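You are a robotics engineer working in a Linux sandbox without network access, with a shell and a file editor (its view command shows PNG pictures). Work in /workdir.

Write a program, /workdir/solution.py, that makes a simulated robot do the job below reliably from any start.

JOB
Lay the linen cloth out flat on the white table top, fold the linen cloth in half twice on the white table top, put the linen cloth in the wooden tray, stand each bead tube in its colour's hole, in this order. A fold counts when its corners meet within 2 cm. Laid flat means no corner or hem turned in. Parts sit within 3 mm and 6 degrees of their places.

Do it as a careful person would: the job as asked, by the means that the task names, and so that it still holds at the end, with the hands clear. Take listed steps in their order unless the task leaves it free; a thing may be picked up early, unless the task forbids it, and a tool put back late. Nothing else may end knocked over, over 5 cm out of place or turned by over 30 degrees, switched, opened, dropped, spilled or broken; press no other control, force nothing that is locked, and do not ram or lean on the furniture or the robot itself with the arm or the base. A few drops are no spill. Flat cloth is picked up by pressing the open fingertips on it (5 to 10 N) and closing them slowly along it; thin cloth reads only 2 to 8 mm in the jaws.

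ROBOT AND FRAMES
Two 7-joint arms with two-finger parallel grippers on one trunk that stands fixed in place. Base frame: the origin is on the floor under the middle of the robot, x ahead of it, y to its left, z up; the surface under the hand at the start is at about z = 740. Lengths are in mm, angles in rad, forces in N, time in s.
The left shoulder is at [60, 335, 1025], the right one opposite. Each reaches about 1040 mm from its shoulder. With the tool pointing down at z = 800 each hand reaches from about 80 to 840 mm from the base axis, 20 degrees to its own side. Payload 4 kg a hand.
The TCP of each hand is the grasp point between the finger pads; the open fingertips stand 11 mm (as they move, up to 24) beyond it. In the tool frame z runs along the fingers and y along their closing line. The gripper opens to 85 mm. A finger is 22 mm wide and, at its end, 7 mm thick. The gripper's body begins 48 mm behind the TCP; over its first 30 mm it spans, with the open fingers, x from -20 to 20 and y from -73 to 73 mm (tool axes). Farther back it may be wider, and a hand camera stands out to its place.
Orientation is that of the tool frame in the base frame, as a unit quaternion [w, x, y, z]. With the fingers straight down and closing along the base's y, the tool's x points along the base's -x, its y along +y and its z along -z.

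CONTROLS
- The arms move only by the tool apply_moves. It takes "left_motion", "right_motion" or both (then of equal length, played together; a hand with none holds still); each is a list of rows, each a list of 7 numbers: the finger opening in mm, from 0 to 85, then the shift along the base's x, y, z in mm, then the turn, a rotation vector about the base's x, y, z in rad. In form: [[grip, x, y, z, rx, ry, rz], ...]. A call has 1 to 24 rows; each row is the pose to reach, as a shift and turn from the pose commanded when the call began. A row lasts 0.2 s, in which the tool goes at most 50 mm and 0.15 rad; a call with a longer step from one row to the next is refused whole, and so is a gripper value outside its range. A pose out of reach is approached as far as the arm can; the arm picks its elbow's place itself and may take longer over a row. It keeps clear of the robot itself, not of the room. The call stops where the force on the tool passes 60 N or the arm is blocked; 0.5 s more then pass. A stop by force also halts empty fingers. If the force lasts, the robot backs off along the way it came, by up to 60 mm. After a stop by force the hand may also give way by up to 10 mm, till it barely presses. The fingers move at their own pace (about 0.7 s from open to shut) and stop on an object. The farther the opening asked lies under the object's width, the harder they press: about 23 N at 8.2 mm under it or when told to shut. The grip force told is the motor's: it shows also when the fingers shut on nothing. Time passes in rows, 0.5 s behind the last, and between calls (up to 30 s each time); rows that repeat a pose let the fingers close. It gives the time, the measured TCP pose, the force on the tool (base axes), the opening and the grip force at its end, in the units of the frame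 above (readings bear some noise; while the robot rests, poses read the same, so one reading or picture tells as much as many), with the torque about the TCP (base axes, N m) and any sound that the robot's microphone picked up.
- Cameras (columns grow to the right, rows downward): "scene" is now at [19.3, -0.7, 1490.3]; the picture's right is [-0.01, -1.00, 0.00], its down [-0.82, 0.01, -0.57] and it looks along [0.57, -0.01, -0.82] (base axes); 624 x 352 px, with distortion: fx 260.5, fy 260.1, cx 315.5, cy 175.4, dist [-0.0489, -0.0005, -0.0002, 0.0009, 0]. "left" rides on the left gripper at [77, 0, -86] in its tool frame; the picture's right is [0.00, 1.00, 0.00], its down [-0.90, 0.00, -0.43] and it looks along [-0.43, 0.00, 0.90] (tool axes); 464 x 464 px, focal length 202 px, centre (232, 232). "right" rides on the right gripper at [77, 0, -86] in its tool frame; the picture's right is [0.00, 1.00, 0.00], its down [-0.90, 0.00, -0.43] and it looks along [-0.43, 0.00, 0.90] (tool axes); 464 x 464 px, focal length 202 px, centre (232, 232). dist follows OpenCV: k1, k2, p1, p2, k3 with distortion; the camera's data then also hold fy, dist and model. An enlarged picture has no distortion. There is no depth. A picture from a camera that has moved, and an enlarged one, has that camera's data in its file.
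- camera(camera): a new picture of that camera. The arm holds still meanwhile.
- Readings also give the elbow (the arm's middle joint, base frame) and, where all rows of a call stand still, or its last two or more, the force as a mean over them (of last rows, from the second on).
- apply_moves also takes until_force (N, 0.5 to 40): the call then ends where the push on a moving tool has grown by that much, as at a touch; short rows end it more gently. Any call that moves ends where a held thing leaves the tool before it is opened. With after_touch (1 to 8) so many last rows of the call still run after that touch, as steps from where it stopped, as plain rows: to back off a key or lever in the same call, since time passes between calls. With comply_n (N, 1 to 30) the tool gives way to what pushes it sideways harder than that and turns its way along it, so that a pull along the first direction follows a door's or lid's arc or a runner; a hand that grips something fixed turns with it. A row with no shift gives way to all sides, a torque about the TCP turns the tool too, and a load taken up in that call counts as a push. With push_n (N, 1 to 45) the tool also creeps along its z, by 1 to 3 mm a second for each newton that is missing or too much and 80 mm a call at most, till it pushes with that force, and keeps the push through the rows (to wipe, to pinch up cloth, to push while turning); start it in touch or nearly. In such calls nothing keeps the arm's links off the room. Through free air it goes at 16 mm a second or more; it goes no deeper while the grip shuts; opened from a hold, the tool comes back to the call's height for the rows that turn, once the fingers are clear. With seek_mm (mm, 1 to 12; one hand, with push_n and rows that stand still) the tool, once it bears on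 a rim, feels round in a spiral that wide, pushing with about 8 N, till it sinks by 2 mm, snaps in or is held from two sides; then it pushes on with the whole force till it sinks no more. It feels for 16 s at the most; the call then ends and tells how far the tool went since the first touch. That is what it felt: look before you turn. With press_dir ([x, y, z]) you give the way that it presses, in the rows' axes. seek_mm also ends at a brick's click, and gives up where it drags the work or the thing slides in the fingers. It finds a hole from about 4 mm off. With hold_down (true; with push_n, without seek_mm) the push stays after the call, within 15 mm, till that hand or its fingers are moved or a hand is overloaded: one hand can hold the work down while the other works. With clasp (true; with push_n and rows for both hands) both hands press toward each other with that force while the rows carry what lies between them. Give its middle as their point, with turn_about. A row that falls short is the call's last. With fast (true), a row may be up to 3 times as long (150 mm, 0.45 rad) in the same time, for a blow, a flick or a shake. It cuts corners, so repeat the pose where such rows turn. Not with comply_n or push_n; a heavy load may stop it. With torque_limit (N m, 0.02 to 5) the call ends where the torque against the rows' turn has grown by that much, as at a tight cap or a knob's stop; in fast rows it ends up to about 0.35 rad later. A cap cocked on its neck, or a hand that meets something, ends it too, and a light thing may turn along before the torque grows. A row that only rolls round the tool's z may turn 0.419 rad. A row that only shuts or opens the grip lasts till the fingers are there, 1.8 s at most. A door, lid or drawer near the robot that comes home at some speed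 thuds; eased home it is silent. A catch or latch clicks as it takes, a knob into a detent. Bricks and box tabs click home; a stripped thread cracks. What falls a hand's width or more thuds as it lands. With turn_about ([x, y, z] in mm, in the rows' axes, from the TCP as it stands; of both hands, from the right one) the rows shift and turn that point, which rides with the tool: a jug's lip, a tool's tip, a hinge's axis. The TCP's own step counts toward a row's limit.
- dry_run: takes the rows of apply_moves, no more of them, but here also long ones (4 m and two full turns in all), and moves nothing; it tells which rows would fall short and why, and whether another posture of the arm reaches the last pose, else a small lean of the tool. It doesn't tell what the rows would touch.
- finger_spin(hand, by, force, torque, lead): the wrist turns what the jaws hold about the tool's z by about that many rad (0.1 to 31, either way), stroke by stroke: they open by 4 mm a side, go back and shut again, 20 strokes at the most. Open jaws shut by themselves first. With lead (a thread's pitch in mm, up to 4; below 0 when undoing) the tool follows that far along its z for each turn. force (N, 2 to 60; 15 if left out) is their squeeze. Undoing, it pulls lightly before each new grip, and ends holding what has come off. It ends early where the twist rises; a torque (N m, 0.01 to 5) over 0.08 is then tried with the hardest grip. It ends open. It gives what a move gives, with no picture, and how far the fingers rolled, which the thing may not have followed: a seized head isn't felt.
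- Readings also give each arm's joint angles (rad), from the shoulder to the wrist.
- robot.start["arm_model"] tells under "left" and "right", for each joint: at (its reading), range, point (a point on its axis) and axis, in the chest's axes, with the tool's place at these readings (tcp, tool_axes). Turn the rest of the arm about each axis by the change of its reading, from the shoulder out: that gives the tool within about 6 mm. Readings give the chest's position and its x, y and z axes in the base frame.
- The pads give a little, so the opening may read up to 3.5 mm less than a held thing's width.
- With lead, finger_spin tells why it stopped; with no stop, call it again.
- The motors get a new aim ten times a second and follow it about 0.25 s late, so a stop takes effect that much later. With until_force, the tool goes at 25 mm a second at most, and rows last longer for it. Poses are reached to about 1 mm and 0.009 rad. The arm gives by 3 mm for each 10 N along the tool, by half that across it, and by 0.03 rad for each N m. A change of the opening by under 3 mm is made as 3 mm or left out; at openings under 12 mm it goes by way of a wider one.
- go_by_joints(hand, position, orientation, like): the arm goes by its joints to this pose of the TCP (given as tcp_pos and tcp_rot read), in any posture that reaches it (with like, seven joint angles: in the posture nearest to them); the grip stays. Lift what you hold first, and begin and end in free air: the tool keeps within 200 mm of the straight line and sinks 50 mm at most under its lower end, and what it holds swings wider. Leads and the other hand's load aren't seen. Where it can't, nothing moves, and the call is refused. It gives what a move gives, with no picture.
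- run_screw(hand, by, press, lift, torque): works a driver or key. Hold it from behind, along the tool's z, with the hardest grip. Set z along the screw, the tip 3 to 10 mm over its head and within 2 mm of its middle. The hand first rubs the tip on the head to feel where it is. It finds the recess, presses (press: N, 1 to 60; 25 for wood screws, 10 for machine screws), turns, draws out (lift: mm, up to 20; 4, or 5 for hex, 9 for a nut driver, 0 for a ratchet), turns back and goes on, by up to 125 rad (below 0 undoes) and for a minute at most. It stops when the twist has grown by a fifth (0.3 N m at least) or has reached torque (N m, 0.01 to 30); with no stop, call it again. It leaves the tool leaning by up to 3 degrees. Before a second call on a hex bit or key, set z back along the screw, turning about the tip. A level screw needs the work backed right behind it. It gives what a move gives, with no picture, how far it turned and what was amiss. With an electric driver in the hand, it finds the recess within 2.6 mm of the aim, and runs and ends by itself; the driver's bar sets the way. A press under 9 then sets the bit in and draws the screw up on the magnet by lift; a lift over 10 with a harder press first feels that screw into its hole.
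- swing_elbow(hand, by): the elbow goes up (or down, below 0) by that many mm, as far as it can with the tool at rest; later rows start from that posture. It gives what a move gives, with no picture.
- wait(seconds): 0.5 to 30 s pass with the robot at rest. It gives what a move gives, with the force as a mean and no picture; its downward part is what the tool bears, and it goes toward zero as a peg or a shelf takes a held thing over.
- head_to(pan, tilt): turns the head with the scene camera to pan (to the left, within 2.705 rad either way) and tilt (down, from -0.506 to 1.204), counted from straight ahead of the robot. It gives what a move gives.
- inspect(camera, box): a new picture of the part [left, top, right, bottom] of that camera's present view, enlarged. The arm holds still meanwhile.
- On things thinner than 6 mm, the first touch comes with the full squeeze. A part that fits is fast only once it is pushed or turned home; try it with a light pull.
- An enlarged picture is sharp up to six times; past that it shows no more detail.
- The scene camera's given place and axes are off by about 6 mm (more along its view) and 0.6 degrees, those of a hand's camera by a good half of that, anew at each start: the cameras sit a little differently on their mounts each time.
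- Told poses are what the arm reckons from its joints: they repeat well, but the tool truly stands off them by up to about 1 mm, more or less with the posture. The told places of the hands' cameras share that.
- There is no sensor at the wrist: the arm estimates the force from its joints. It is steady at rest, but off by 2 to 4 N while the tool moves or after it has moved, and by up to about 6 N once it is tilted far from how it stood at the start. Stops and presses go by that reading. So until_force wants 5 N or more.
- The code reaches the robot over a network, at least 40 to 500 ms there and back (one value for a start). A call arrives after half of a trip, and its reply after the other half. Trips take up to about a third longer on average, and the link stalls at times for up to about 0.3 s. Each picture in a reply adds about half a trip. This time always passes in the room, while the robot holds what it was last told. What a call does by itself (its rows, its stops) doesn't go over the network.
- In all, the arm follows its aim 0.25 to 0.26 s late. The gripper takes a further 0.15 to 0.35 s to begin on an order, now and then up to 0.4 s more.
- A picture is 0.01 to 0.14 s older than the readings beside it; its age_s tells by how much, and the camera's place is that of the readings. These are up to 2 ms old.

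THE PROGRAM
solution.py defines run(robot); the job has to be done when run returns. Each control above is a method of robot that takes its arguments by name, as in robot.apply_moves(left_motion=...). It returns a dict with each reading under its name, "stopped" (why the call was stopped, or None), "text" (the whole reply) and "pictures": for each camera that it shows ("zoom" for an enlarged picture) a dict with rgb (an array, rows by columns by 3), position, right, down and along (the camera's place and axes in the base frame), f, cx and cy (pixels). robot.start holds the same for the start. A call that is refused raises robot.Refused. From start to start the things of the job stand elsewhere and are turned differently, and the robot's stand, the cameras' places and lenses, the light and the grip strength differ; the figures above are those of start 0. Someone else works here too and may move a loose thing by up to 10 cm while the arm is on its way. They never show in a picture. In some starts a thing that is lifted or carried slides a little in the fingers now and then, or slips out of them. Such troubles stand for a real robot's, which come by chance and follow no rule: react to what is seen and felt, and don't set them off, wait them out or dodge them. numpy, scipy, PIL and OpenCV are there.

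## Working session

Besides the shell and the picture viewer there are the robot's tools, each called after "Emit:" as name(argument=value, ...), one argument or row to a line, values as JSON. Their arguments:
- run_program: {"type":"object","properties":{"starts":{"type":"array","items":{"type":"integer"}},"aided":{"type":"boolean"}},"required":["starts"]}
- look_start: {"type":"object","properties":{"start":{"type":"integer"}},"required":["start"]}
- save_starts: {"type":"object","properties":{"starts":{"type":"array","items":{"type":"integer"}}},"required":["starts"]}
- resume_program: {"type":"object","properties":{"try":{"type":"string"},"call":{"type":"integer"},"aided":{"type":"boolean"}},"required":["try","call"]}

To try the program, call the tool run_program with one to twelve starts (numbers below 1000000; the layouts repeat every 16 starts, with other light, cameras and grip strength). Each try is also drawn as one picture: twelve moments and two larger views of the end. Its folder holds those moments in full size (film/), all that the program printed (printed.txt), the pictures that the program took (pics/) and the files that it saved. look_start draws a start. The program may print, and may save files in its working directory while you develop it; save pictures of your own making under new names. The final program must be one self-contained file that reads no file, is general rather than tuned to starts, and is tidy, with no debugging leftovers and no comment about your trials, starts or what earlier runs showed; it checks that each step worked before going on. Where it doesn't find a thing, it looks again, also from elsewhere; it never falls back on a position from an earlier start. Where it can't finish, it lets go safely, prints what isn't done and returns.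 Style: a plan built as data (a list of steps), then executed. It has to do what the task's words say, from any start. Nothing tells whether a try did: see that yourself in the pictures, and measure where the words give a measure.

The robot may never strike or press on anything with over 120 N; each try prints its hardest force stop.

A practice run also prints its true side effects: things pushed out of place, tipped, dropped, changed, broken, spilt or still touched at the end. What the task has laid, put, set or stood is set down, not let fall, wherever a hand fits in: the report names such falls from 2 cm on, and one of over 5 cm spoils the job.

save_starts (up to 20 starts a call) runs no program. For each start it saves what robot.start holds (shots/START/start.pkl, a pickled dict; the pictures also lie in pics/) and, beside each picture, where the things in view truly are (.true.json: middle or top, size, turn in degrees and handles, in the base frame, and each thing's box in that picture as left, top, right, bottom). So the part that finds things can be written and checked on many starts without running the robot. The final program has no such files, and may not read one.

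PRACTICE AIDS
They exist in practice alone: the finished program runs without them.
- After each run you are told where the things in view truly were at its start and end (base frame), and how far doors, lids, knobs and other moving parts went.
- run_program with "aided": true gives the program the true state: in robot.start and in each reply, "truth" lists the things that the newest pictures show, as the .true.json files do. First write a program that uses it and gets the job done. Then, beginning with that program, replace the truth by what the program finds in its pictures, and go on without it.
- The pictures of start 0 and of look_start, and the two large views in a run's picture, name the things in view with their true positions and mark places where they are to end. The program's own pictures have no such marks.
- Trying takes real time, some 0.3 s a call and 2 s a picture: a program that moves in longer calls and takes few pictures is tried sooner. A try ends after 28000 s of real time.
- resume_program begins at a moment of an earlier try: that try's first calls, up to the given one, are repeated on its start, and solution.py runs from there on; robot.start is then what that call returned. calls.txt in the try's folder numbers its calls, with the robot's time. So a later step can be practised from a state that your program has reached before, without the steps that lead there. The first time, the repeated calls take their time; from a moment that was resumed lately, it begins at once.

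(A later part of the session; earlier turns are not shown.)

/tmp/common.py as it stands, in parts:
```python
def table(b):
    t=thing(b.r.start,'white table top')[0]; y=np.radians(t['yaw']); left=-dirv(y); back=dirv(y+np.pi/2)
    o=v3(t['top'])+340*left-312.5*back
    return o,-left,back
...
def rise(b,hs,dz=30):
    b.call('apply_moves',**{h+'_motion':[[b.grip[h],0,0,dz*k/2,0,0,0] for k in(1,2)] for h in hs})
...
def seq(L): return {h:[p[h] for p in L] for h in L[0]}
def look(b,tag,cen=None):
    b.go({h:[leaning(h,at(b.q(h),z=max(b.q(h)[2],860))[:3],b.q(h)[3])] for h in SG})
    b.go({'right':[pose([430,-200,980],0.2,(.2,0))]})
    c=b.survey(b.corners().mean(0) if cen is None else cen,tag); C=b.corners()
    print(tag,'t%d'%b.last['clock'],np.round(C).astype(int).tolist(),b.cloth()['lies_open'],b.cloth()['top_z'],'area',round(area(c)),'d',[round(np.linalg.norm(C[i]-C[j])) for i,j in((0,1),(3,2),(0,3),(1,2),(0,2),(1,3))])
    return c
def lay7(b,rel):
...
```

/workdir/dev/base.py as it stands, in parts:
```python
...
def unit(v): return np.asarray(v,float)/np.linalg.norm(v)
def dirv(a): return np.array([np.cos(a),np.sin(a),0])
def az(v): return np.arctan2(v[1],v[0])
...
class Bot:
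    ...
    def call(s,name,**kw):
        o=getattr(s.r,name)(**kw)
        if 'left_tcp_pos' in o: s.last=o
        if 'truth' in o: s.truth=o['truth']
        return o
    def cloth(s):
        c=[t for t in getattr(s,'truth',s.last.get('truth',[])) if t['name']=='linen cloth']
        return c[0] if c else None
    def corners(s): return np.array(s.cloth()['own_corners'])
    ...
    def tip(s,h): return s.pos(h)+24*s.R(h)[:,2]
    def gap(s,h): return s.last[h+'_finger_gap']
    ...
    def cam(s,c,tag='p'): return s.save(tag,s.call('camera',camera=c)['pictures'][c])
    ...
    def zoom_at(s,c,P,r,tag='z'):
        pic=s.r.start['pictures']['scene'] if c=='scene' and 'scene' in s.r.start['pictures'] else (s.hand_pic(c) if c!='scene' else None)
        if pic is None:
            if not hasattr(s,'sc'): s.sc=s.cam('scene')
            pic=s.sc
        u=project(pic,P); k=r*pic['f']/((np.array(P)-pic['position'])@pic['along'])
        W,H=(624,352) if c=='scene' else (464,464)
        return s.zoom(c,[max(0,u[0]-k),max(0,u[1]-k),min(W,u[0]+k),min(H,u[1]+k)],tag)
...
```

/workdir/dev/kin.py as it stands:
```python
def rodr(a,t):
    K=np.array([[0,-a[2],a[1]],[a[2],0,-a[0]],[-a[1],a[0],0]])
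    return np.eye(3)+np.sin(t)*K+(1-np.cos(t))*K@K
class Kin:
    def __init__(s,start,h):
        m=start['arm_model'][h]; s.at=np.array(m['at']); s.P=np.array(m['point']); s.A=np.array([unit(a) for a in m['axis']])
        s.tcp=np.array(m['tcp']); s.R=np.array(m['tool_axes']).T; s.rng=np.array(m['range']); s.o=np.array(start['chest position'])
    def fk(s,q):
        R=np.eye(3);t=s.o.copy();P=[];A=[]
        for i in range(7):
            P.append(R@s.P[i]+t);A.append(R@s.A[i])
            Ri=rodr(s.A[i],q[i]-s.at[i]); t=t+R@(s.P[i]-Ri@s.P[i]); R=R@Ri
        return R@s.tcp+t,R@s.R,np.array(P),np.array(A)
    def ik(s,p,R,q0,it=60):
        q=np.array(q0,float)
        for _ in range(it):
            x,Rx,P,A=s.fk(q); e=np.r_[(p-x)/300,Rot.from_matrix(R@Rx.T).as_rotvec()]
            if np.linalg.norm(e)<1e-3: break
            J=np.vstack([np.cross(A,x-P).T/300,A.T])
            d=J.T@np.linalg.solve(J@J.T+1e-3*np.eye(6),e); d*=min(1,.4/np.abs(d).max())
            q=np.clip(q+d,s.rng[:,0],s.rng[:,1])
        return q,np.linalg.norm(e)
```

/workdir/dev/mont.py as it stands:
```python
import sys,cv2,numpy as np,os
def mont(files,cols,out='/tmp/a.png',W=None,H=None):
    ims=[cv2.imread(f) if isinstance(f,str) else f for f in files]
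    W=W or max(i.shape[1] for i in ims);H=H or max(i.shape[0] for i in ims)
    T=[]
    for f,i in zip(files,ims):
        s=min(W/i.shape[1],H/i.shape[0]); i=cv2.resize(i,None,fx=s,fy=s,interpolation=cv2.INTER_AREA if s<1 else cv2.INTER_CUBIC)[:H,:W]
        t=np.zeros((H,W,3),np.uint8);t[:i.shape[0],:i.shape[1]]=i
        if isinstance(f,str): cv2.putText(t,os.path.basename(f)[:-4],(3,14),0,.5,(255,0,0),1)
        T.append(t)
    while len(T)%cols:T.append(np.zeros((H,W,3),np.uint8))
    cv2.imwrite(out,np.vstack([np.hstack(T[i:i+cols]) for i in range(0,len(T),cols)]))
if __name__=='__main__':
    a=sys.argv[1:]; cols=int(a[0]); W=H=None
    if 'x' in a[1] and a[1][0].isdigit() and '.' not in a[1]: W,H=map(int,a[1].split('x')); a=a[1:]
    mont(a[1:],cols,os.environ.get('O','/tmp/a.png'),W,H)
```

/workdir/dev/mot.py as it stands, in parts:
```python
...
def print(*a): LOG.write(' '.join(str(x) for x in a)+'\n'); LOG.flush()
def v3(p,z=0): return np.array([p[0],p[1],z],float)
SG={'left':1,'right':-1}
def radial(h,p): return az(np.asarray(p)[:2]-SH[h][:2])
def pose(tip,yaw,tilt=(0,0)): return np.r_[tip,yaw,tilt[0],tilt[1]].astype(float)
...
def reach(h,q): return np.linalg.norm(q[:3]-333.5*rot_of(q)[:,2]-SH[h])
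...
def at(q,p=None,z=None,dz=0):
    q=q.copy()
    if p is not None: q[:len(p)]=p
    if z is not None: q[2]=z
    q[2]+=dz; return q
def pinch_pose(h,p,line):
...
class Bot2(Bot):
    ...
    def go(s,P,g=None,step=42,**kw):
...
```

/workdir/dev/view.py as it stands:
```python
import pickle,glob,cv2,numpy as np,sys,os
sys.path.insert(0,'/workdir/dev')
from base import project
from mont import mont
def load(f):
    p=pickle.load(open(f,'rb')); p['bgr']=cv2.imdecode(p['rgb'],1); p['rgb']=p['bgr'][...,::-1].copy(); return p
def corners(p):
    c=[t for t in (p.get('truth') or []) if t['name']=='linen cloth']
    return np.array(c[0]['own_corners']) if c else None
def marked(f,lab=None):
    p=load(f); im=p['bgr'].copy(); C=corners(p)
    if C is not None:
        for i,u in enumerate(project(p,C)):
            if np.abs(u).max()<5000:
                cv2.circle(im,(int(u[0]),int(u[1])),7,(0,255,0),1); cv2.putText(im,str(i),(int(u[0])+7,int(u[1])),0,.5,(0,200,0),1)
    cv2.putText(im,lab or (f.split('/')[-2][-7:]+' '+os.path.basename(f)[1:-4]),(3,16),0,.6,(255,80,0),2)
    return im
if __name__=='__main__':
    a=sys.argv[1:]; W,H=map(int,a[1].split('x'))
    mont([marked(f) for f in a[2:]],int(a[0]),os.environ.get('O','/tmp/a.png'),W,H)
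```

```bash
cd /workdir; S="7 23 39 55 71 87 103 119"; for s in $S; do echo == $s; grep -v '^over\|^taut\|^laid\|^lift\|^tray' runs/009_start$s/log.txt | sed 's/\[\[.*\]\] 0.[0-9]*$//; s/, /,/g' | cut -c1-170; done; python3 dev/view.py 8 236x236 $(for k in flat flat2 fold1 fold2 tray; do for s in $S; do ls runs/009_start$s/d*_$k.pkl; done; done)
```

```text
== 7
low 1 V3a lift 762
flat t76 [[691,343,741],[419,341,745],[419,69,741],[681,81,744]] 0.94 752.0 area 71168 d [272,262,262,272,386,369]
flat2 t96 [[704,357,741],[430,349,745],[426,80,741],[699,84,744]] 0.97 749.0 area 73948 d [274,273,273,269,392,378]
nip t121/297 L[449,333,741] f[-3,1,10] g2.9 R[446,99,741] f[2,0,10] g2.9 
fold1 t140 [[683,366,741],[690,347,764],[701,88,751],[688,94,742]] 0.54 764.0 area 39855 d [31,17,272,260,279,254]
nip2 t155/360 L[639,105,741] f[-2,1,10] g2.4 R[430,-200,981] f[0,0,-1] g85.2 
fold2 t169 [[686,357,741],[704,344,751],[699,380,741],[691,217,749]] 0.32 768.0 area 23959 d [24,163,140,38,26,128]
== 23
press 0 V1 lift 752
flat t75 [[695,338,742],[430,352,745],[412,81,741],[652,82,741]] 0.91 758.0 area 71247 d [265,240,260,272,382,350]
nip t97/263 L[447,334,741] f[0,-2,8] g0.0 R[430,102,742] f[-1,-1,9] g1.9 
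fold1 t117 [[677,353,742],[430,245,741],[638,71,741],[664,86,741]] 0.62 770.0 area 48293 d [270,30,267,271,285,283]
nip2 t124/313 L[555,87,741] f[0,1,9] g0.0 R[430,-200,980] f[2,-2,2] g85.2 
fold2 t137 [[671,351,741],[431,230,741],[642,61,741],[670,83,741]] 0.62 772.0 area 48706 d [269,36,268,270,291,281]
== 39
low 0 V3b lift 752
flat t65 [[688,348,749],[424,349,745],[419,76,741],[676,86,741]] 0.92 756.0 area 69090 d [264,257,262,273,383,364]
nip t90/250 L[449,332,741] f[-1,1,9] g2.5 R[444,96,741] f[1,0,8] g2.9 
fold1 t106 [[683,353,742],[624,349,744],[621,82,744],[678,85,741]] 0.46 766.0 area 34354 d [59,57,268,267,278,269]
nip2 t118/313 L[610,103,742] f[-1,1,11] g6.5 R[430,-199,980] f[0,-1,1] g85.0 
fold2 t130 [[683,343,741],[611,341,742],[615,307,761],[679,325,769]] 0.22 781.0 area 16199 d [72,67,34,39,79,75]
== 55
low 1 V3a lift 762
flat t62 [[689,342,745],[421,338,745],[439,66,741],[665,83,741]] 0.85 768.0 area 64542 d [268,227,260,273,372,353]
flat2 t79 [[692,349,742],[423,328,745],[447,57,741],[682,81,741]] 0.89 766.0 area 67360 d [270,236,268,272,381,358]
nip t97/223 L[443,312,741] f[-1,0,8] g3.6 R[463,78,741] f[-1,-1,8] g0.8 
fold1 t112 [[682,359,742],[627,348,743],[615,84,753],[677,93,741]] 0.45 762.0 area 33900 d [56,64,266,264,283,260]
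nip2 t124/285 L[625,93,742] f[-3,1,10] g2.9 R[430,-200,980] f[0,0,-1] g85.2 
fold2 t134 [[679,350,742],[615,340,743],[608,361,748],[719,175,741]] 0.3 773.0 area 22647 d [65,217,180,23,72,195]
== 71
low 1 V1 sweep 752
flat t69 [[689,350,750],[420,342,744],[420,70,741],[683,83,741]] 0.94 751.0 area 70907 d [269,263,267,272,388,369]
flat2 t88 [[714,354,745],[442,345,745],[437,76,741],[711,80,741]] 0.97 749.0 area 73230 d [272,274,274,269,392,378]
nip t109/274 L[460,328,741] f[-2,1,10] g0.0 R[454,99,741] f[-2,1,9] g2.7 
  SHORT left 15 0.0 ['left_joint angles: [-0.155,1.185,-0.459,0.771,0.445,1.257,2.175]','right hand out of reach,approached as far as the arm can: row 3 (row 3: joint 4 a
  SHORT right 22 0.01 ['right_joint angles: [0.565,1.497,-0.937,0.023,0.935,1.45,1.784]','right hand out of reach,approached as far as the arm can: row 3 (row 3: joint 4 
fold1 t132 [[685,360,742],[468,210,742],[704,76,741],[698,83,741]] 0.57 768.0 area 42355 d [264,9,277,271,285,263]
nip2 t140/325 L[602,87,742] f[2,0,10] g2.1 R[430,-200,980] f[0,0,-1] g85.3 
fold2 t154 [[696,343,743],[468,246,742],[665,339,747],[600,198,756]] 0.34 777.0 area 24694 d [248,156,174,218,32,141]
== 87
low 1 V3a lift 762
flat t71 [[684,350,746],[423,341,745],[423,68,741],[690,92,741]] 0.92 756.0 area 68675 d [261,268,258,273,384,365]
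flat2 t91 [[699,349,741],[432,331,745],[430,64,741],[705,76,741]] 0.96 749.0 area 72283 d [268,275,273,267,392,374]
nip t116/274 L[451,315,742] f[0,-1,9] g3.6 R[449,84,742] f[0,0,9] g2.0 
fold1 t134 [[680,358,741],[660,339,745],[660,79,745],[698,89,741]] 0.43 763.0 area 32198 d [28,39,270,260,280,253]
nip2 t144/323 L[641,91,742] f[0,3,10] g2.0 R[430,-200,979] f[0,0,-1] g85.1 
fold2 t157 [[681,352,741],[661,332,744],[629,352,745],[690,210,751]] 0.28 770.0 area 19880 d [28,155,143,38,52,126]
== 103
low 0 V3a sweep 752
flat t66 [[683,349,754],[419,339,745],[424,66,741],[680,88,741]] 0.89 760.0 area 68481 d [264,257,261,273,384,362]
nip t94/245 L[438,323,741] f[0,-1,9] g3.7 R[443,86,741] f[0,2,9] g2.4 
  SHORT left 14 0.0 ['left_joint angles: [0.073,1.019,0.18,1.073,-0.175,1.065,-1.485]','right hand out of reach,approached as far as the arm can: row 3 (row 3: joint 4 at
  SHORT right 19 0.01 ['right_joint angles: [0.609,1.489,-0.777,0.019,0.777,1.557,0.97]','right hand out of reach,approached as far as the arm can: row 3 (row 3: joint 4 
fold1 t112 [[682,352,745],[658,341,768],[687,91,748],[681,86,741]] 0.48 768.0 area 36512 d [35,10,266,252,261,257]
nip2 t124/314 L[626,96,741] f[2,2,10] g2.7 R[430,-200,979] f[1,2,1] g85.3 
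fold2 t136 [[686,342,745],[678,342,747],[680,364,742],[658,365,754]] 0.27 763.0 area 20016 d [8,25,37,23,23,31]
== 119
press 1 V3b sweep 762
flat t67 [[689,347,747],[418,338,744],[421,66,741],[681,79,741]] 0.94 752.0 area 69089 d [271,260,268,272,388,369]
flat2 t86 [[700,342,744],[427,332,744],[425,64,741],[698,68,741]] 0.97 749.0 area 71046 d [273,273,274,268,391,378]
nip t110/268 L[452,316,741] f[1,-1,9] g2.5 R[450,84,741] f[-2,0,10] g2.5 
  SHORT right 13 0.01 ['right_joint angles: [0.552,1.456,-0.84,0.082,0.834,1.545,0.951]','right hand out of reach,approached as far as the arm can: row 4 (row 4: joint 4 
fold1 t128 [[689,341,745],[643,340,744],[650,65,744],[682,70,741]] 0.44 761.0 area 32423 d [46,33,271,275,279,273]
nip2 t141/332 L[622,87,741] f[0,-1,10] g2.9 R[430,-200,980] f[-2,0,0] g85.3 
fold2 t155 [[686,320,745],[650,323,743],[637,345,741],[607,242,757]] 0.23 781.0 area 16192 d [36,108,112,26,55,93]
```

View /tmp/a.png

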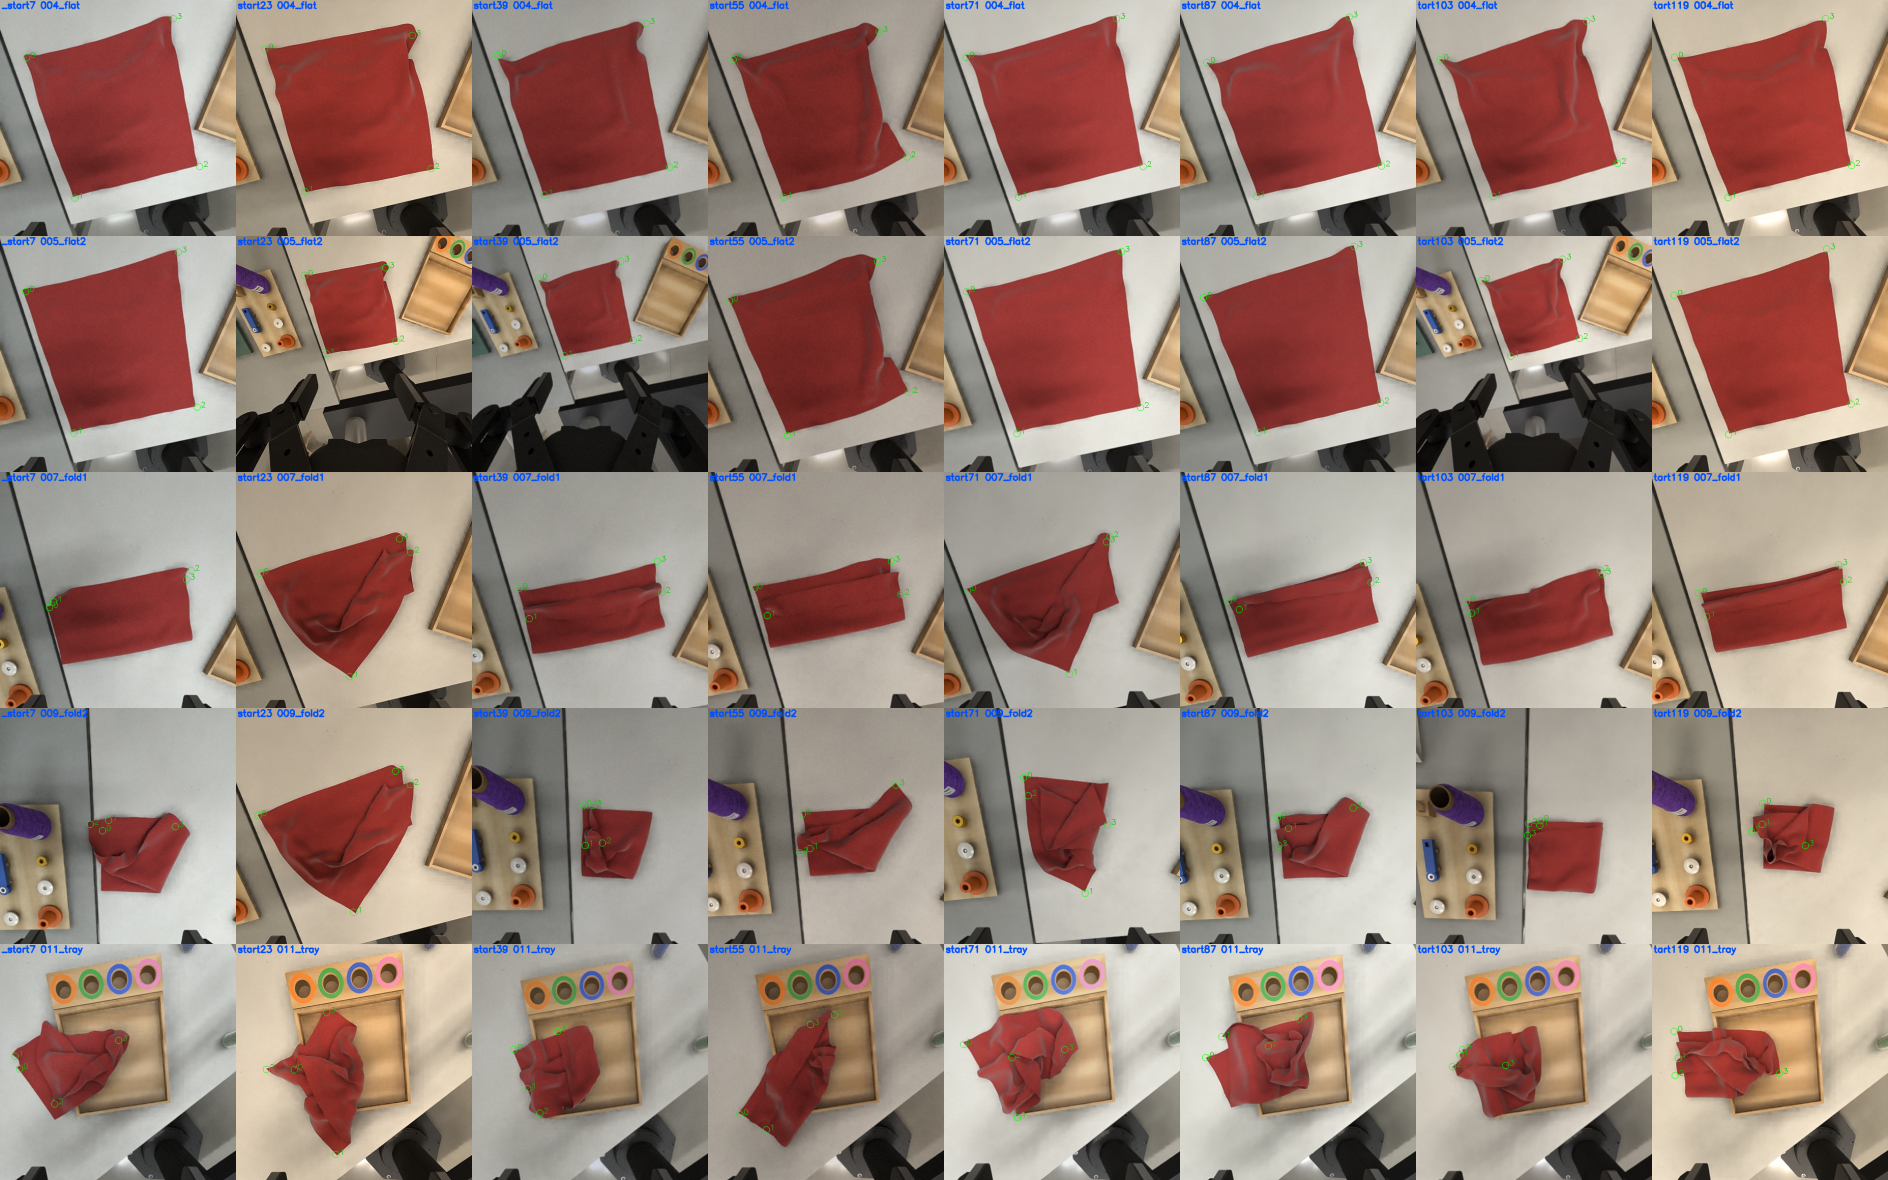

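```bash
cd /workdir && cat >> /tmp/common.py <<'EOF'
def strokes(b,I):
    for i in I:
        C=b.corners(); u=unit((C[i]-C.mean(0))[:2]); p=C[i,:2]-30*u; q=pinch_pose('left',p,az(u)+np.pi/2)
        b.go({'left':[at(q,z=800),at(q,z=746)]},g=0)
        b.call('apply_moves',left_motion=[[0,float(u[0]*k),float(u[1]*k),0,0,0,0] for k in(0,0,0,5,10,15,20)],push_n=4,press_dir=[0,0,-1]); rise(b,['left'],50)
def nip2(b,Q,g,f=9,z0=746,st=10):
    b.go({h:[at(q,z=795),at(q,z=795),at(q,z=z0+11*np.sin(np.linalg.norm(q[4:])))] for h,q in Q.items()},g=g)
    b.call('apply_moves',**{h+'_motion':[[float(x),0,0,0,0,0,0] for x in [g,g,g,g]+list(np.arange(g-st,11,-st))+[0,0]] for h in Q},push_n=f,press_dir=[0,0,-1])
    for h in Q: b.grip[h]=0
def tr(b,tag,P):
    b.zoom_at('scene',P,190,tag); print(tag,[b.gap(h) for h in SG],np.round(b.corners()).astype(int).tolist())
def shift(Q,d,z,tilt=None):
    P={}
    for h,q in Q.items():
        P[h]=at(q,q[:2]+d[:2],z=z)
        if tilt is not None: P[h][4:]+=tilt[:2]
        while reach(h,P[h])>705: P[h][4:]+=.02*dirv(radial(h,P[h]))[:2]
    return P
def drape(b,Q,u,s0,s1,hang,z1,tilt,floor=740):
    mid=lambda:np.mean([b.tip(h) for h in Q],0)
    rise(b,list(Q),30); b.go(seq([shift(Q,0*u,820),shift(Q,s0*u,floor+hang+25)]),step=25); b.call('wait',seconds=.5); tr(b,'hang',mid()-[0,0,70])
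    L=[shift(Q,(s0+(s1-s0)*t)*u,z,-u*tilt*t) for t,z in((.12,floor+hang-5),(.45,floor+hang*.6),(.8,floor+hang*.25),(1,z1))]
    b.go(seq(L),step=18); tr(b,'down',mid())
    b.go({h:[L[-1][h]]*3 for h in Q},g=30)
    b.go(seq([shift(L[-1],15*u,z1+12),shift(L[-1],25*u,z1+60)]),step=15)
EOF
cat > /tmp/exp.py <<'EOF'
def run(robot):
    b=Bot2(robot); rng=np.random.default_rng(int(robot.start['pictures']['scene']['rgb'].astype(int).sum())+1)
    g=float(rng.choice([34,44,60])); ins=rng.choice([14,24]); tilt=rng.choice([0,.45]); g2=float(rng.choice([44,60,80])); a3=rng.choice([8,22])
    print(g,ins,tilt,g2,a3)
    lay7(b,'low'); b.go({'right':[pose([430,-200,980],0.2,(.2,0))]}); b.cam('left'); strokes(b,(0,3)); look(b,'flat'); o,rt,bk=table(b)
    C=b.corners(); C[:,2]=740
    if b.cloth()['lies_open']<.85: return
    ml,mr=(C[0]+C[1])/2,(C[2]+C[3])/2; w=unit(mr-ml); u=np.array([w[1],-w[0],0])
    Q={'left':pose(ml+ins*w,az(-w)),'right':pose(mr-ins*w,az(-w))}
    Q['left'][3]=az(-w); Q['right'][3]=az(w)
    b.go({h:[at(Q[h],z=880)] for h in SG},g=g); nip2(b,Q,g); tr(b,'nip',C.mean(0)); print(np.round(b.corners()-C)[:,0])
    drape(b,Q,u,50,140,137,752+tilt*8,tilt) if 0 else drape(b,Q,u,-50,140,137,752+tilt*8,tilt)
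    c=look(b,'fold1'); C=b.corners(); C[:,2]=740
    r=cv2.minAreaRect(c.astype(np.float32)); print(np.round(r[1])); ml,mr=(C[0]+C[1])/2,(C[2]+C[3])/2; w=unit(mr-ml); u=np.array([w[1],-w[0],0]); h='left'
    p=(ml+mr)/2+60*u; Q={h:pose(p,az(-u))}; b.go({h:[at(Q[h],z=860)]},g=g2); nip2(b,Q,g2,10,748); tr(b,'nip',p)
    drape(b,Q,w,-90,90,137,755+tilt*8,tilt); c=look(b,'fold2')
    r=cv2.minAreaRect(c.astype(np.float32)); print(np.round(r[1])); cen=v3(r[0],740); p=cen+w*(((c-cen[:2])@w[:2]).max()-a3)
    Q={h:pose(p,az(-u))}; b.go({h:[at(Q[h],z=860)]},g=44); nip2(b,Q,44,10,756); tr(b,'nip',p)
    T=[t for t in b.truth if t['name']=='wooden tray' and 'top' in t][0]; ty=np.radians(T['yaw']); ty-=np.pi/2*np.round((ty-az(w))/(np.pi/2)); v=dirv(ty)
    rise(b,[h],30); b.go({h:[at(Q[h],Q[h][:2]-30*w[:2],z=930)]},step=25)
    Q={h:pose(v3(T['top'],930),ty+np.pi/2)}; b.go(seq([shift(Q,-100*v,930)]),step=25)
    rise_=rise; globals()['rise']=lambda *a:None
    mid=b.tip(h); tr(b,'hang',mid-[0,0,70])
    L=[shift(Q,s*v,z) for s,z in((-80,885),(-20,835),(35,785),(62,762))]; b.go(seq(L),step=18); tr(b,'down',b.tip(h))
    b.go({h:[L[-1][h]]*3},g=24); b.go(seq([shift(L[-1],0*v,830)]),step=15)
    look(b,'tray',v3(T['top'],740))
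EOF
cat dev/base.py dev/kin.py dev/vis.py dev/mot.py /tmp/common.py /tmp/exp.py > solution.py
```

```text
(no output)
```

Emit:
run_program(
  starts=[7,23,39,71,87,119],
  aided=true,
)

```text
start 7: the program ran to its end; ended at 190 s after 80 calls; force stops 0; side effects: none; picture: runs/010_start7/film.png
truly, at the start (base frame, mm): linen cloth middle [562.0, 198.0, 757.0], its own corners [[555.0, 320.0, 741.0], [534.0, 204.0, 743.0], [505.0, 167.0, 741.0], [665.0, 238.0, 741.0]], 31% lying open; white table top top [672.0, 23.0, 740.0], turned -90.0 degrees; wooden tray top [522.0, -59.0, 745.0], turned -122.0 degrees; wooden tray middle [543.0, -72.0, 754.0], turned -122.0 degrees; bead tube middle [769.0, -193.0, 768.0], turned 133.0 degrees; bead tube middle [413.0, -243.0, 768.0], turned -49.0 degrees; bead tube middle [583.0, -264.0, 768.0], turned 102.0 degrees; bead tube middle [692.0, -252.0, 768.0], turned 149.0 degrees; cone holder middle [513.0, 468.0, 774.0], turned -90.0 degrees; tension disc middle [577.0, 468.0, 762.0], turned -90.0 degrees; violet cord cone middle [693.0, 468.0, 813.0], turned -90.0 degrees; tension weight middle [629.0, 468.0, 759.0], turned -90.0 degrees
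truly, at the end (base frame, mm): linen cloth middle [521.0, -31.0, 761.0], its own corners [[608.0, -49.0, 747.0], [579.0, 66.0, 756.0], [494.0, 68.0, 741.0], [592.0, -30.0, 746.0]], 34% lying open; white table top top [672.0, 23.0, 740.0], turned -90.0 degrees; wooden tray top [522.0, -59.0, 745.0], turned -122.0 degrees; wooden tray middle [543.0, -72.0, 754.0], turned -122.0 degrees; bead tube middle [769.0, -193.0, 768.0], turned 133.0 degrees; bead tube middle [413.0, -243.0, 768.0], turned -49.0 degrees; bead tube middle [583.0, -264.0, 768.0], turned 102.0 degrees; bead tube middle [692.0, -252.0, 768.0], turned 149.0 degrees

start 23: the program ran to its end; ended at 188 s after 80 calls; force stops 0; side effects: none; picture: runs/010_start23/film.png
truly, at the start (base frame, mm): linen cloth middle [562.0, 198.0, 757.0], its own corners [[555.0, 320.0, 741.0], [534.0, 204.0, 743.0], [505.0, 167.0, 741.0], [665.0, 238.0, 741.0]], 31% lying open; white table top top [672.0, 23.0, 740.0], turned -90.0 degrees; wooden tray top [522.0, -59.0, 745.0], turned -122.0 degrees; wooden tray middle [543.0, -72.0, 754.0], turned -122.0 degrees; bead tube middle [769.0, -193.0, 768.0], turned 133.0 degrees; bead tube middle [413.0, -243.0, 768.0], turned -49.0 degrees; bead tube middle [583.0, -264.0, 768.0], turned 102.0 degrees; bead tube middle [692.0, -252.0, 768.0], turned 149.0 degrees
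truly, at the end (base frame, mm): linen cloth middle [507.0, -62.0, 753.0], its own corners [[614.0, -58.0, 753.0], [586.0, -14.0, 746.0], [576.0, -7.0, 746.0], [562.0, -27.0, 746.0]], 27% lying open; white table top top [672.0, 23.0, 740.0], turned -90.0 degrees; wooden tray top [522.0, -59.0, 745.0], turned -122.0 degrees; wooden tray middle [543.0, -72.0, 754.0], turned -122.0 degrees; bead tube middle [769.0, -193.0, 768.0], turned 133.0 degrees; bead tube middle [413.0, -243.0, 768.0], turned -49.0 degrees; bead tube middle [583.0, -264.0, 768.0], turned 102.0 degrees; bead tube middle [692.0, -252.0, 768.0], turned 149.0 degrees

start 39: the program ran to its end; ended at 177 s after 80 calls; force stops 0; side effects: none; picture: runs/010_start39/film.png
truly, at the start (base frame, mm): linen cloth middle [562.0, 198.0, 757.0], its own corners [[555.0, 320.0, 741.0], [534.0, 204.0, 743.0], [505.0, 167.0, 741.0], [665.0, 238.0, 741.0]], 31% lying open; white table top top [672.0, 23.0, 740.0], turned -90.0 degrees; wooden tray top [522.0, -59.0, 745.0], turned -122.0 degrees; wooden tray middle [543.0, -72.0, 754.0], turned -122.0 degrees; bead tube middle [769.0, -193.0, 768.0], turned 133.0 degrees; bead tube middle [413.0, -243.0, 768.0], turned -49.0 degrees; bead tube middle [583.0, -264.0, 768.0], turned 102.0 degrees; bead tube middle [692.0, -252.0, 768.0], turned 149.0 degrees; cone holder middle [513.0, 468.0, 774.0], turned -90.0 degrees; tension disc middle [577.0, 468.0, 762.0], turned -90.0 degrees; violet cord cone middle [693.0, 468.0, 813.0], turned -90.0 degrees; tension weight middle [629.0, 468.0, 759.0], turned -90.0 degrees
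truly, at the end (base frame, mm): linen cloth middle [512.0, -88.0, 756.0], its own corners [[609.0, -73.0, 749.0], [587.0, -64.0, 746.0], [599.0, -79.0, 746.0], [568.0, -102.0, 746.0]], 22% lying open; white table top top [672.0, 23.0, 740.0], turned -90.0 degrees; wooden tray top [522.0, -59.0, 745.0], turned -122.0 degrees; wooden tray middle [543.0, -72.0, 754.0], turned -122.0 degrees; bead tube middle [769.0, -193.0, 768.0], turned 133.0 degrees; bead tube middle [413.0, -243.0, 768.0], turned -49.0 degrees; bead tube middle [583.0, -264.0, 768.0], turned 102.0 degrees; bead tube middle [692.0, -252.0, 768.0], turned 149.0 degrees

start 71: the program ran to its end; ended at 188 s after 80 calls; force stops 0; side effects: none; picture: runs/010_start71/film.png
truly, at the start (base frame, mm): linen cloth middle [562.0, 198.0, 757.0], its own corners [[555.0, 320.0, 741.0], [534.0, 204.0, 743.0], [505.0, 167.0, 741.0], [665.0, 238.0, 741.0]], 31% lying open; white table top top [672.0, 23.0, 740.0], turned -90.0 degrees; wooden tray top [522.0, -59.0, 745.0], turned -122.0 degrees; wooden tray middle [543.0, -72.0, 754.0], turned -122.0 degrees; bead tube middle [769.0, -193.0, 768.0], turned 133.0 degrees; bead tube middle [413.0, -243.0, 768.0], turned -49.0 degrees; bead tube middle [583.0, -264.0, 768.0], turned 102.0 degrees; bead tube middle [692.0, -252.0, 768.0], turned 149.0 degrees
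truly, at the end (base frame, mm): linen cloth middle [513.0, -70.0, 753.0], its own corners [[609.0, -64.0, 752.0], [579.0, -43.0, 747.0], [596.0, -38.0, 746.0], [595.0, -55.0, 746.0]], 26% lying open; white table top top [672.0, 23.0, 740.0], turned -90.0 degrees; wooden tray top [522.0, -59.0, 745.0], turned -122.0 degrees; wooden tray middle [543.0, -72.0, 754.0], turned -122.0 degrees; bead tube middle [413.0, -243.0, 768.0], turned -49.0 degrees; bead tube middle [583.0, -264.0, 768.0], turned 102.0 degrees; bead tube middle [692.0, -252.0, 768.0], turned 149.0 degrees

start 87: the program ran to its end; ended at 196 s after 80 calls; force stops 0; side effects: none; picture: runs/010_start87/film.png
truly, at the start (base frame, mm): linen cloth middle [562.0, 198.0, 757.0], its own corners [[555.0, 320.0, 741.0], [534.0, 204.0, 743.0], [505.0, 167.0, 741.0], [665.0, 238.0, 741.0]], 31% lying open; white table top top [672.0, 23.0, 740.0], turned -90.0 degrees; wooden tray top [522.0, -59.0, 745.0], turned -122.0 degrees; wooden tray middle [543.0, -72.0, 754.0], turned -122.0 degrees; bead tube middle [769.0, -193.0, 768.0], turned 133.0 degrees; bead tube middle [413.0, -243.0, 768.0], turned -49.0 degrees; bead tube middle [583.0, -264.0, 768.0], turned 102.0 degrees; bead tube middle [692.0, -252.0, 768.0], turned 149.0 degrees; cone holder middle [513.0, 468.0, 774.0], turned -90.0 degrees; tension disc middle [577.0, 468.0, 762.0], turned -90.0 degrees; violet cord cone middle [693.0, 468.0, 813.0], turned -90.0 degrees; tension weight middle [629.0, 468.0, 759.0], turned -90.0 degrees; spooler parts board middle [605.0, 508.0, 757.0], turned -90.0 degrees; tension disc middle [511.0, 548.0, 762.0], turned -90.0 degrees
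truly, at the end (base frame, mm): linen cloth middle [517.0, -41.0, 759.0], its own corners [[611.0, -72.0, 746.0], [546.0, 75.0, 778.0], [502.0, 62.0, 741.0], [583.0, -69.0, 746.0]], 32% lying open; white table top top [672.0, 23.0, 740.0], turned -90.0 degrees; wooden tray top [522.0, -59.0, 745.0], turned -122.0 degrees; wooden tray middle [543.0, -72.0, 754.0], turned -122.0 degrees; bead tube middle [769.0, -193.0, 768.0], turned 133.0 degrees; bead tube middle [413.0, -243.0, 768.0], turned -49.0 degrees; bead tube middle [583.0, -264.0, 768.0], turned 102.0 degrees; bead tube middle [692.0, -252.0, 768.0], turned 149.0 degrees

start 119: the program ran to its end; ended at 179 s after 80 calls; force stops 0; side effects: none; picture: runs/010_start119/film.png
truly, at the start (base frame, mm): linen cloth middle [562.0, 198.0, 757.0], its own corners [[555.0, 320.0, 741.0], [534.0, 204.0, 743.0], [505.0, 167.0, 741.0], [665.0, 238.0, 741.0]], 31% lying open; white table top top [672.0, 23.0, 740.0], turned -90.0 degrees; wooden tray top [522.0, -59.0, 745.0], turned -122.0 degrees; wooden tray middle [543.0, -72.0, 754.0], turned -122.0 degrees; bead tube middle [769.0, -193.0, 768.0], turned 133.0 degrees; bead tube middle [413.0, -243.0, 768.0], turned -49.0 degrees; bead tube middle [583.0, -264.0, 768.0], turned 102.0 degrees; bead tube middle [692.0, -252.0, 768.0], turned 149.0 degrees
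truly, at the end (base frame, mm): linen cloth middle [532.0, -37.0, 761.0], its own corners [[597.0, -51.0, 746.0], [609.0, 31.0, 753.0], [522.0, 91.0, 741.0], [583.0, -33.0, 746.0]], 33% lying open; white table top top [672.0, 23.0, 740.0], turned -90.0 degrees; wooden tray top [522.0, -59.0, 745.0], turned -122.0 degrees; wooden tray middle [543.0, -72.0, 754.0], turned -122.0 degrees; bead tube middle [769.0, -193.0, 768.0], turned 133.0 degrees; bead tube middle [413.0, -243.0, 768.0], turned -49.0 degrees; bead tube middle [583.0, -264.0, 768.0], turned 102.0 degrees; bead tube middle [692.0, -252.0, 768.0], turned 149.0 degrees
```

```bash
cd /workdir; S="7 23 39 71 87 119"; for s in $S; do echo == $s; grep -v '^over\|^taut\|^laid\|^lift\|^down' runs/010_start$s/log.txt | sed 's/, /,/g' | cut -c1-150; done; python3 dev/view.py 6 300x236 $(for k in 006_hang 008_fold1 010_hang 012_fold2 014_hang 016_tray; do for s in $S; do ls runs/010_start$s/d*$k.pkl; done; done 2>&1 ) || ls runs/010_start7
```

```text
== 7
34.0 24 0.45 60.0 8
flat t89 [[691,350,741],[420,338,745],[419,69,741],[692,78,741]] 0.96 749.0 area 73301 d [271,273,272,269,391,376]
nip [1.9,1.9] [[678,354,741],[437,341,745],[438,70,741],[678,79,741]]
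[-13.  17.  19. -14.]
hang [1.9,1.9] [[622,352,786],[587,341,783],[594,72,778],[606,82,779]]
  SHORT left 18 0.03 ['left_joint angles: [-0.126,0.574,-0.211,2.534,-0.326,-0.394,-1.269]','left hand out of reach,approached as far as the arm can: 
  SHORT right 16 0.03 ['left hand out of reach,approached as far as the arm can: row 15 (row 15: joint 4 at its end (1 is at the shoulder); short by 3
  SHORT left 17 0.03 ['left_joint angles: [-0.175,0.583,-0.279,2.534,-0.415,-0.41,-1.18]','left hand out of reach,approached as far as the arm can: ro
  SHORT left 66 0.04 ['left_joint angles: [-0.243,0.593,-0.367,2.527,-0.538,-0.419,-1.051]','left hand out of reach,approached as far as the arm can: 
  SHORT right 60 0.0 ['left hand out of reach,approached as far as the arm can: row 1 (row 1: joint 4 at its end (1 is at the shoulder); short by 9.0 
fold1 t125 [[548,349,741],[539,341,741],[533,71,745],[540,76,744]] 0.51 763.0 area 37246 d [12,9,273,270,278,265]
[282. 140.]
nip [2.9,84.7] [[555,316,745],[545,311,741],[543,99,744],[547,108,743]]
hang [2.9,84.7] [[553,322,796],[538,305,794],[548,296,795],[554,295,804]]
fold2 t159 [[551,225,741],[535,226,741],[551,217,741],[543,208,740]] 0.24 777.0 area 18640 d [16,12,19,18,8,20]
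[144. 140.]
nip [1.7,84.7] [[553,209,742],[536,213,742],[552,212,741],[546,203,740]]
hang [1.7,84.7] [[633,-3,805],[561,104,742],[494,72,741],[623,-2,799]]
  SHORT left 39 0.0 ['left_joint angles: [0.834,0.937,0.082,1.129,-0.08,1.079,-0.192]','left hand out of reach,approached as far as the arm can: row 3
stopped stopped in row 1 (left hand): the arm was blocked (arm near the other arm); the commanded pose is now the measured one
tray t189 [[608,-49,747],[579,66,756],[494,68,741],[592,-30,746]] 0.34 793.0 area 26432 d [119,139,25,86,163,97]
== 23
60.0 14 0.45 60.0 22
flat t86 [[710,350,745],[440,339,745],[436,69,741],[710,76,742]] 0.97 748.0 area 76215 d [270,274,274,270,392,377]
nip [2.9,2.9] [[685,351,743],[468,340,745],[467,66,741],[682,75,742]]
[-25.  28.  31. -28.]
hang [2.9,2.9] [[632,350,792],[606,335,793],[614,66,793],[625,75,794]]
  SHORT left 63 0.02 ['left_joint angles: [-0.351,0.642,-0.447,2.527,-0.534,-0.489,-0.983]','left hand out of reach,approached as far as the arm can: 
  SHORT right 57 0.0 ['left hand out of reach,approached as far as the arm can: row 1 (row 1: joint 4 at its end (1 is at the shoulder); short by 10.0
fold1 t127 [[546,347,743],[517,336,741],[533,64,741],[539,74,741]] 0.48 766.0 area 36763 d [31,12,273,272,283,263]
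[290. 138.]
nip [2.9,85.2] [[547,319,743],[516,309,741],[501,76,741],[508,84,741]]
hang [2.9,85.2] [[553,287,786],[521,292,773],[505,275,765],[504,270,788]]
fold2 t159 [[563,228,748],[531,235,740],[514,241,741],[510,219,741]] 0.25 783.0 area 19938 d [34,22,54,18,51,26]
[159. 148.]
nip [1.9,85.2] [[560,218,747],[541,225,741],[508,233,741],[504,213,740]]
hang [1.9,85.2] [[646,8,810],[606,18,786],[596,14,786],[596,21,802]]
  SHORT left 41 0.01 ['left_joint angles: [0.827,0.939,0.068,1.129,-0.07,1.077,-0.19]','left hand out of reach,approached as far as the arm can: row 3
stopped stopped in row 1 (left hand): the arm was blocked (arm near the other arm); the commanded pose is now the measured one
tray t186 [[614,-58,753],[586,-14,746],[576,-7,746],[562,-27,746]] 0.27 793.0 area 21891 d [53,24,61,12,64,27]
== 39
60.0 24 0.0 60.0 22
flat t81 [[697,351,745],[427,334,745],[427,65,741],[703,77,741]] 0.97 749.0 area 72324 d [271,276,274,269,393,377]
nip [3.2,2.5] [[673,351,743],[457,333,745],[469,62,741],[678,75,741]]
[-24.  30.  42. -25.]
hang [2.9,2.5] [[619,347,792],[591,331,793],[606,63,796],[626,76,794]]
fold1 t118 [[534,345,745],[519,335,741],[517,64,745],[534,72,744]] 0.48 770.0 area 34448 d [18,19,273,271,282,263]
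[135. 285.]
nip [2.9,85.3] [[538,315,747],[522,309,741],[521,85,744],[539,101,743]]
hang [2.9,85.3] [[529,318,790],[506,290,790],[515,282,775],[521,281,790]]
fold2 t147 [[541,223,745],[513,222,742],[523,223,741],[531,202,741]] 0.24 783.0 area 18293 d [28,22,24,10,18,27]
[143. 145.]
nip [7.6,85.3] [[548,203,746],[520,203,742],[530,204,741],[537,182,741]]
hang [3.2,85.3] [[652,23,830],[628,14,829],[635,-15,828],[588,-32,833]]
  SHORT left 27 0.0 ['left_joint angles: [0.353,1.326,-1.433,1.094,1.293,1.56,-0.871]','left hand out of reach,approached as far as the arm can: row 4
stopped stopped in row 1 (left hand): the arm was blocked (arm near the other arm); the commanded pose is now the measured one
tray t176 [[609,-73,749],[587,-64,746],[599,-79,746],[568,-102,746]] 0.22 786.0 area 17090 d [24,39,50,19,12,42]
== 71
60.0 24 0.45 80.0 22
flat t86 [[712,354,743],[441,343,745],[439,73,741],[712,82,741]] 0.96 749.0 area 72834 d [271,273,272,270,392,376]
nip [4.0,3.1] [[684,358,742],[471,348,745],[470,73,741],[686,82,741]]
[-28.  30.  31. -26.]
hang [2.3,3.1] [[623,357,796],[600,330,792],[617,72,802],[628,82,794]]
  SHORT left 66 0.0 ['left_joint angles: [-0.791,1.368,-1.491,2.531,-1.178,-1.447,-0.229]','left hand out of reach,approached as far as the arm can: r
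  SHORT right 56 0.0 ['left hand out of reach,approached as far as the arm can: row 1 (row 1: joint 4 at its end (1 is at the shoulder); short by 11.0
fold1 t126 [[545,355,745],[524,330,740],[523,71,741],[540,80,741]] 0.48 777.0 area 35802 d [33,19,275,259,285,251]
[285. 135.]
nip [2.7,85.3] [[547,319,747],[528,297,740],[521,98,741],[536,109,741]]
hang [2.7,85.3] [[534,313,785],[514,291,802],[528,286,787],[540,283,804]]
fold2 t155 [[543,230,747],[520,211,742],[533,219,741],[544,202,743]] 0.26 771.0 area 19418 d [30,20,28,15,16,26]
[149. 138.]
nip [2.3,85.3] [[550,204,748],[521,201,742],[534,211,741],[545,194,743]]
hang [2.3,85.3] [[639,-4,822],[604,3,818],[608,-13,803],[611,-20,814]]
  SHORT left 34 0.01 ['left_joint angles: [0.36,1.318,-1.389,1.094,-1.874,-1.538,2.276]','left hand out of reach,approached as far as the arm can: row
stopped stopped in row 1 (left hand): the arm was blocked (arm near the other arm); the commanded pose is now the measured one
  SHORT left 245 0.21 ['left_joint angles: [0.36,1.318,-1.389,1.093,-1.874,-1.538,2.276]','left hand out of reach,approached as far as the arm can: ro
tray t187 [[609,-64,752],[579,-43,747],[596,-38,746],[595,-55,746]] 0.26 778.0 area 22490 d [37,17,18,18,30,20]
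== 87
34.0 14 0.0 60.0 8
flat t97 [[701,359,741],[432,340,745],[434,71,741],[709,86,741]] 0.95 749.0 area 72787 d [270,275,273,269,393,376]
nip [2.0,2.0] [[689,361,741],[447,344,745],[452,69,741],[694,85,741]]
[-12.  15.  18. -15.]
hang [2.0,2.0] [[634,357,780],[598,341,780],[611,74,778],[624,84,778]]
fold1 t131 [[548,354,749],[519,337,740],[542,69,741],[550,79,741]] 0.5 758.0 area 37478 d [35,13,275,269,285,260]
[138. 286.]
nip [8.4,84.8] [[552,334,741],[541,328,741],[543,86,741],[550,99,742]]
hang [8.4,84.8] [[527,315,769],[471,351,741],[488,228,741],[542,297,788]]
fold2 t161 [[539,244,741],[430,305,745],[493,192,741],[546,222,742]] 0.27 786.0 area 19711 d [125,61,23,129,69,143]
[136. 210.]
nip [5.9,84.8] [[541,224,741],[429,285,756],[492,178,741],[546,206,742]]
hang [2.0,84.8] [[641,-5,817],[557,97,741],[513,74,741],[617,-13,820]]
  SHORT left 38 0.01 ['left_joint angles: [0.728,0.946,-0.145,1.121,0.126,1.087,-0.314]','left hand out of reach,approached as far as the arm can: row
stopped stopped in row 1 (left hand): the arm was blocked (arm near the other arm); the commanded pose is now the measured one
tray t195 [[611,-72,746],[546,75,778],[502,62,741],[583,-69,746]] 0.32 793.0 area 25374 d [164,154,28,59,173,152]
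== 119
44.0 24 0.0 44.0 8
flat t86 [[698,348,745],[427,331,745],[430,63,741],[703,74,741]] 0.97 749.0 area 70367 d [272,273,274,268,391,377]
nip [4.0,3.6] [[684,350,744],[445,335,745],[449,62,741],[688,74,741]]
[-14.  18.  19. -15.]
hang [2.2,2.2] [[624,348,780],[593,328,779],[612,67,780],[622,73,782]]
fold1 t124 [[542,348,745],[519,326,740],[542,66,744],[549,74,742]] 0.5 757.0 area 36217 d [32,11,274,261,282,254]
[136. 278.]
nip [8.6,85.3] [[547,331,746],[523,310,740],[542,81,744],[549,89,742]]
hang [8.3,85.3] [[520,324,774],[479,330,740],[470,201,746],[534,276,789]]
fold2 t150 [[544,239,746],[459,301,758],[475,170,740],[538,218,741]] 0.27 782.0 area 19117 d [106,79,22,133,98,116]
[142. 213.]
nip [1.4,85.3] [[547,222,746],[482,284,751],[475,167,740],[539,211,741]]
hang [1.4,85.3] [[617,7,794],[622,88,747],[534,102,741],[598,-1,794]]
  SHORT left 27 0.01 ['left_joint angles: [0.358,1.454,-1.689,1.082,1.515,1.728,-0.895]','left hand out of reach,approached as far as the arm can: row
stopped stopped in row 1 (left hand): the arm was blocked (arm near the other arm); the commanded pose is now the measured one
tray t178 [[597,-51,746],[609,31,753],[522,91,741],[583,-33,746]] 0.33 791.0 area 24636 d [83,138,23,106,161,69]
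calls.txt
d001_close.pkl
d002_p.pkl
d003_close.pkl
d004_p.pkl
d005_flat.pkl
d006_nip.pkl
d007_hang.pkl
d008_down.pkl
d009_fold1.pkl
d010_nip.pkl
d011_hang.pkl
d012_down.pkl
d013_fold2.pkl
d014_nip.pkl
d015_hang.pkl
d016_down.pkl
d017_tray.pkl
film
film.png
log.txt
pics
printed.txt
solution.pyTraceback (most recent call last):
  File "/workdir/dev/view.py", line 20, in <module>
    mont([marked(f) for f in a[2:]],int(a[0]),os.environ.get('O','/tmp/a.png'),W,H)
          ~~~~~~^^^
  File "/workdir/dev/view.py", line 11, in marked
    p=load(f); im=p['bgr'].copy(); C=corners(p)
  File "/workdir/dev/view.py", line 6, in load
    p=pickle.load(open(f,'rb')); p['bgr']=cv2.imdecode(p['rgb'],1); p['rgb']=p['bgr'][...,::-1].copy(); return p
                  ~~~~^^^^^^^^
FileNotFoundError: [Errno 2] No such file or directory: 'ls:'
```

```bash
cd /workdir && S="7 23 39 71 87 119"; python3 dev/view.py 6 310x210 $(for k in 007_hang 009_fold1 011_hang 013_fold2 015_hang 017_tray; do for s in $S; do ls runs/010_start$s/d*$k.pkl; done; done )
```

```text
(no output)
```

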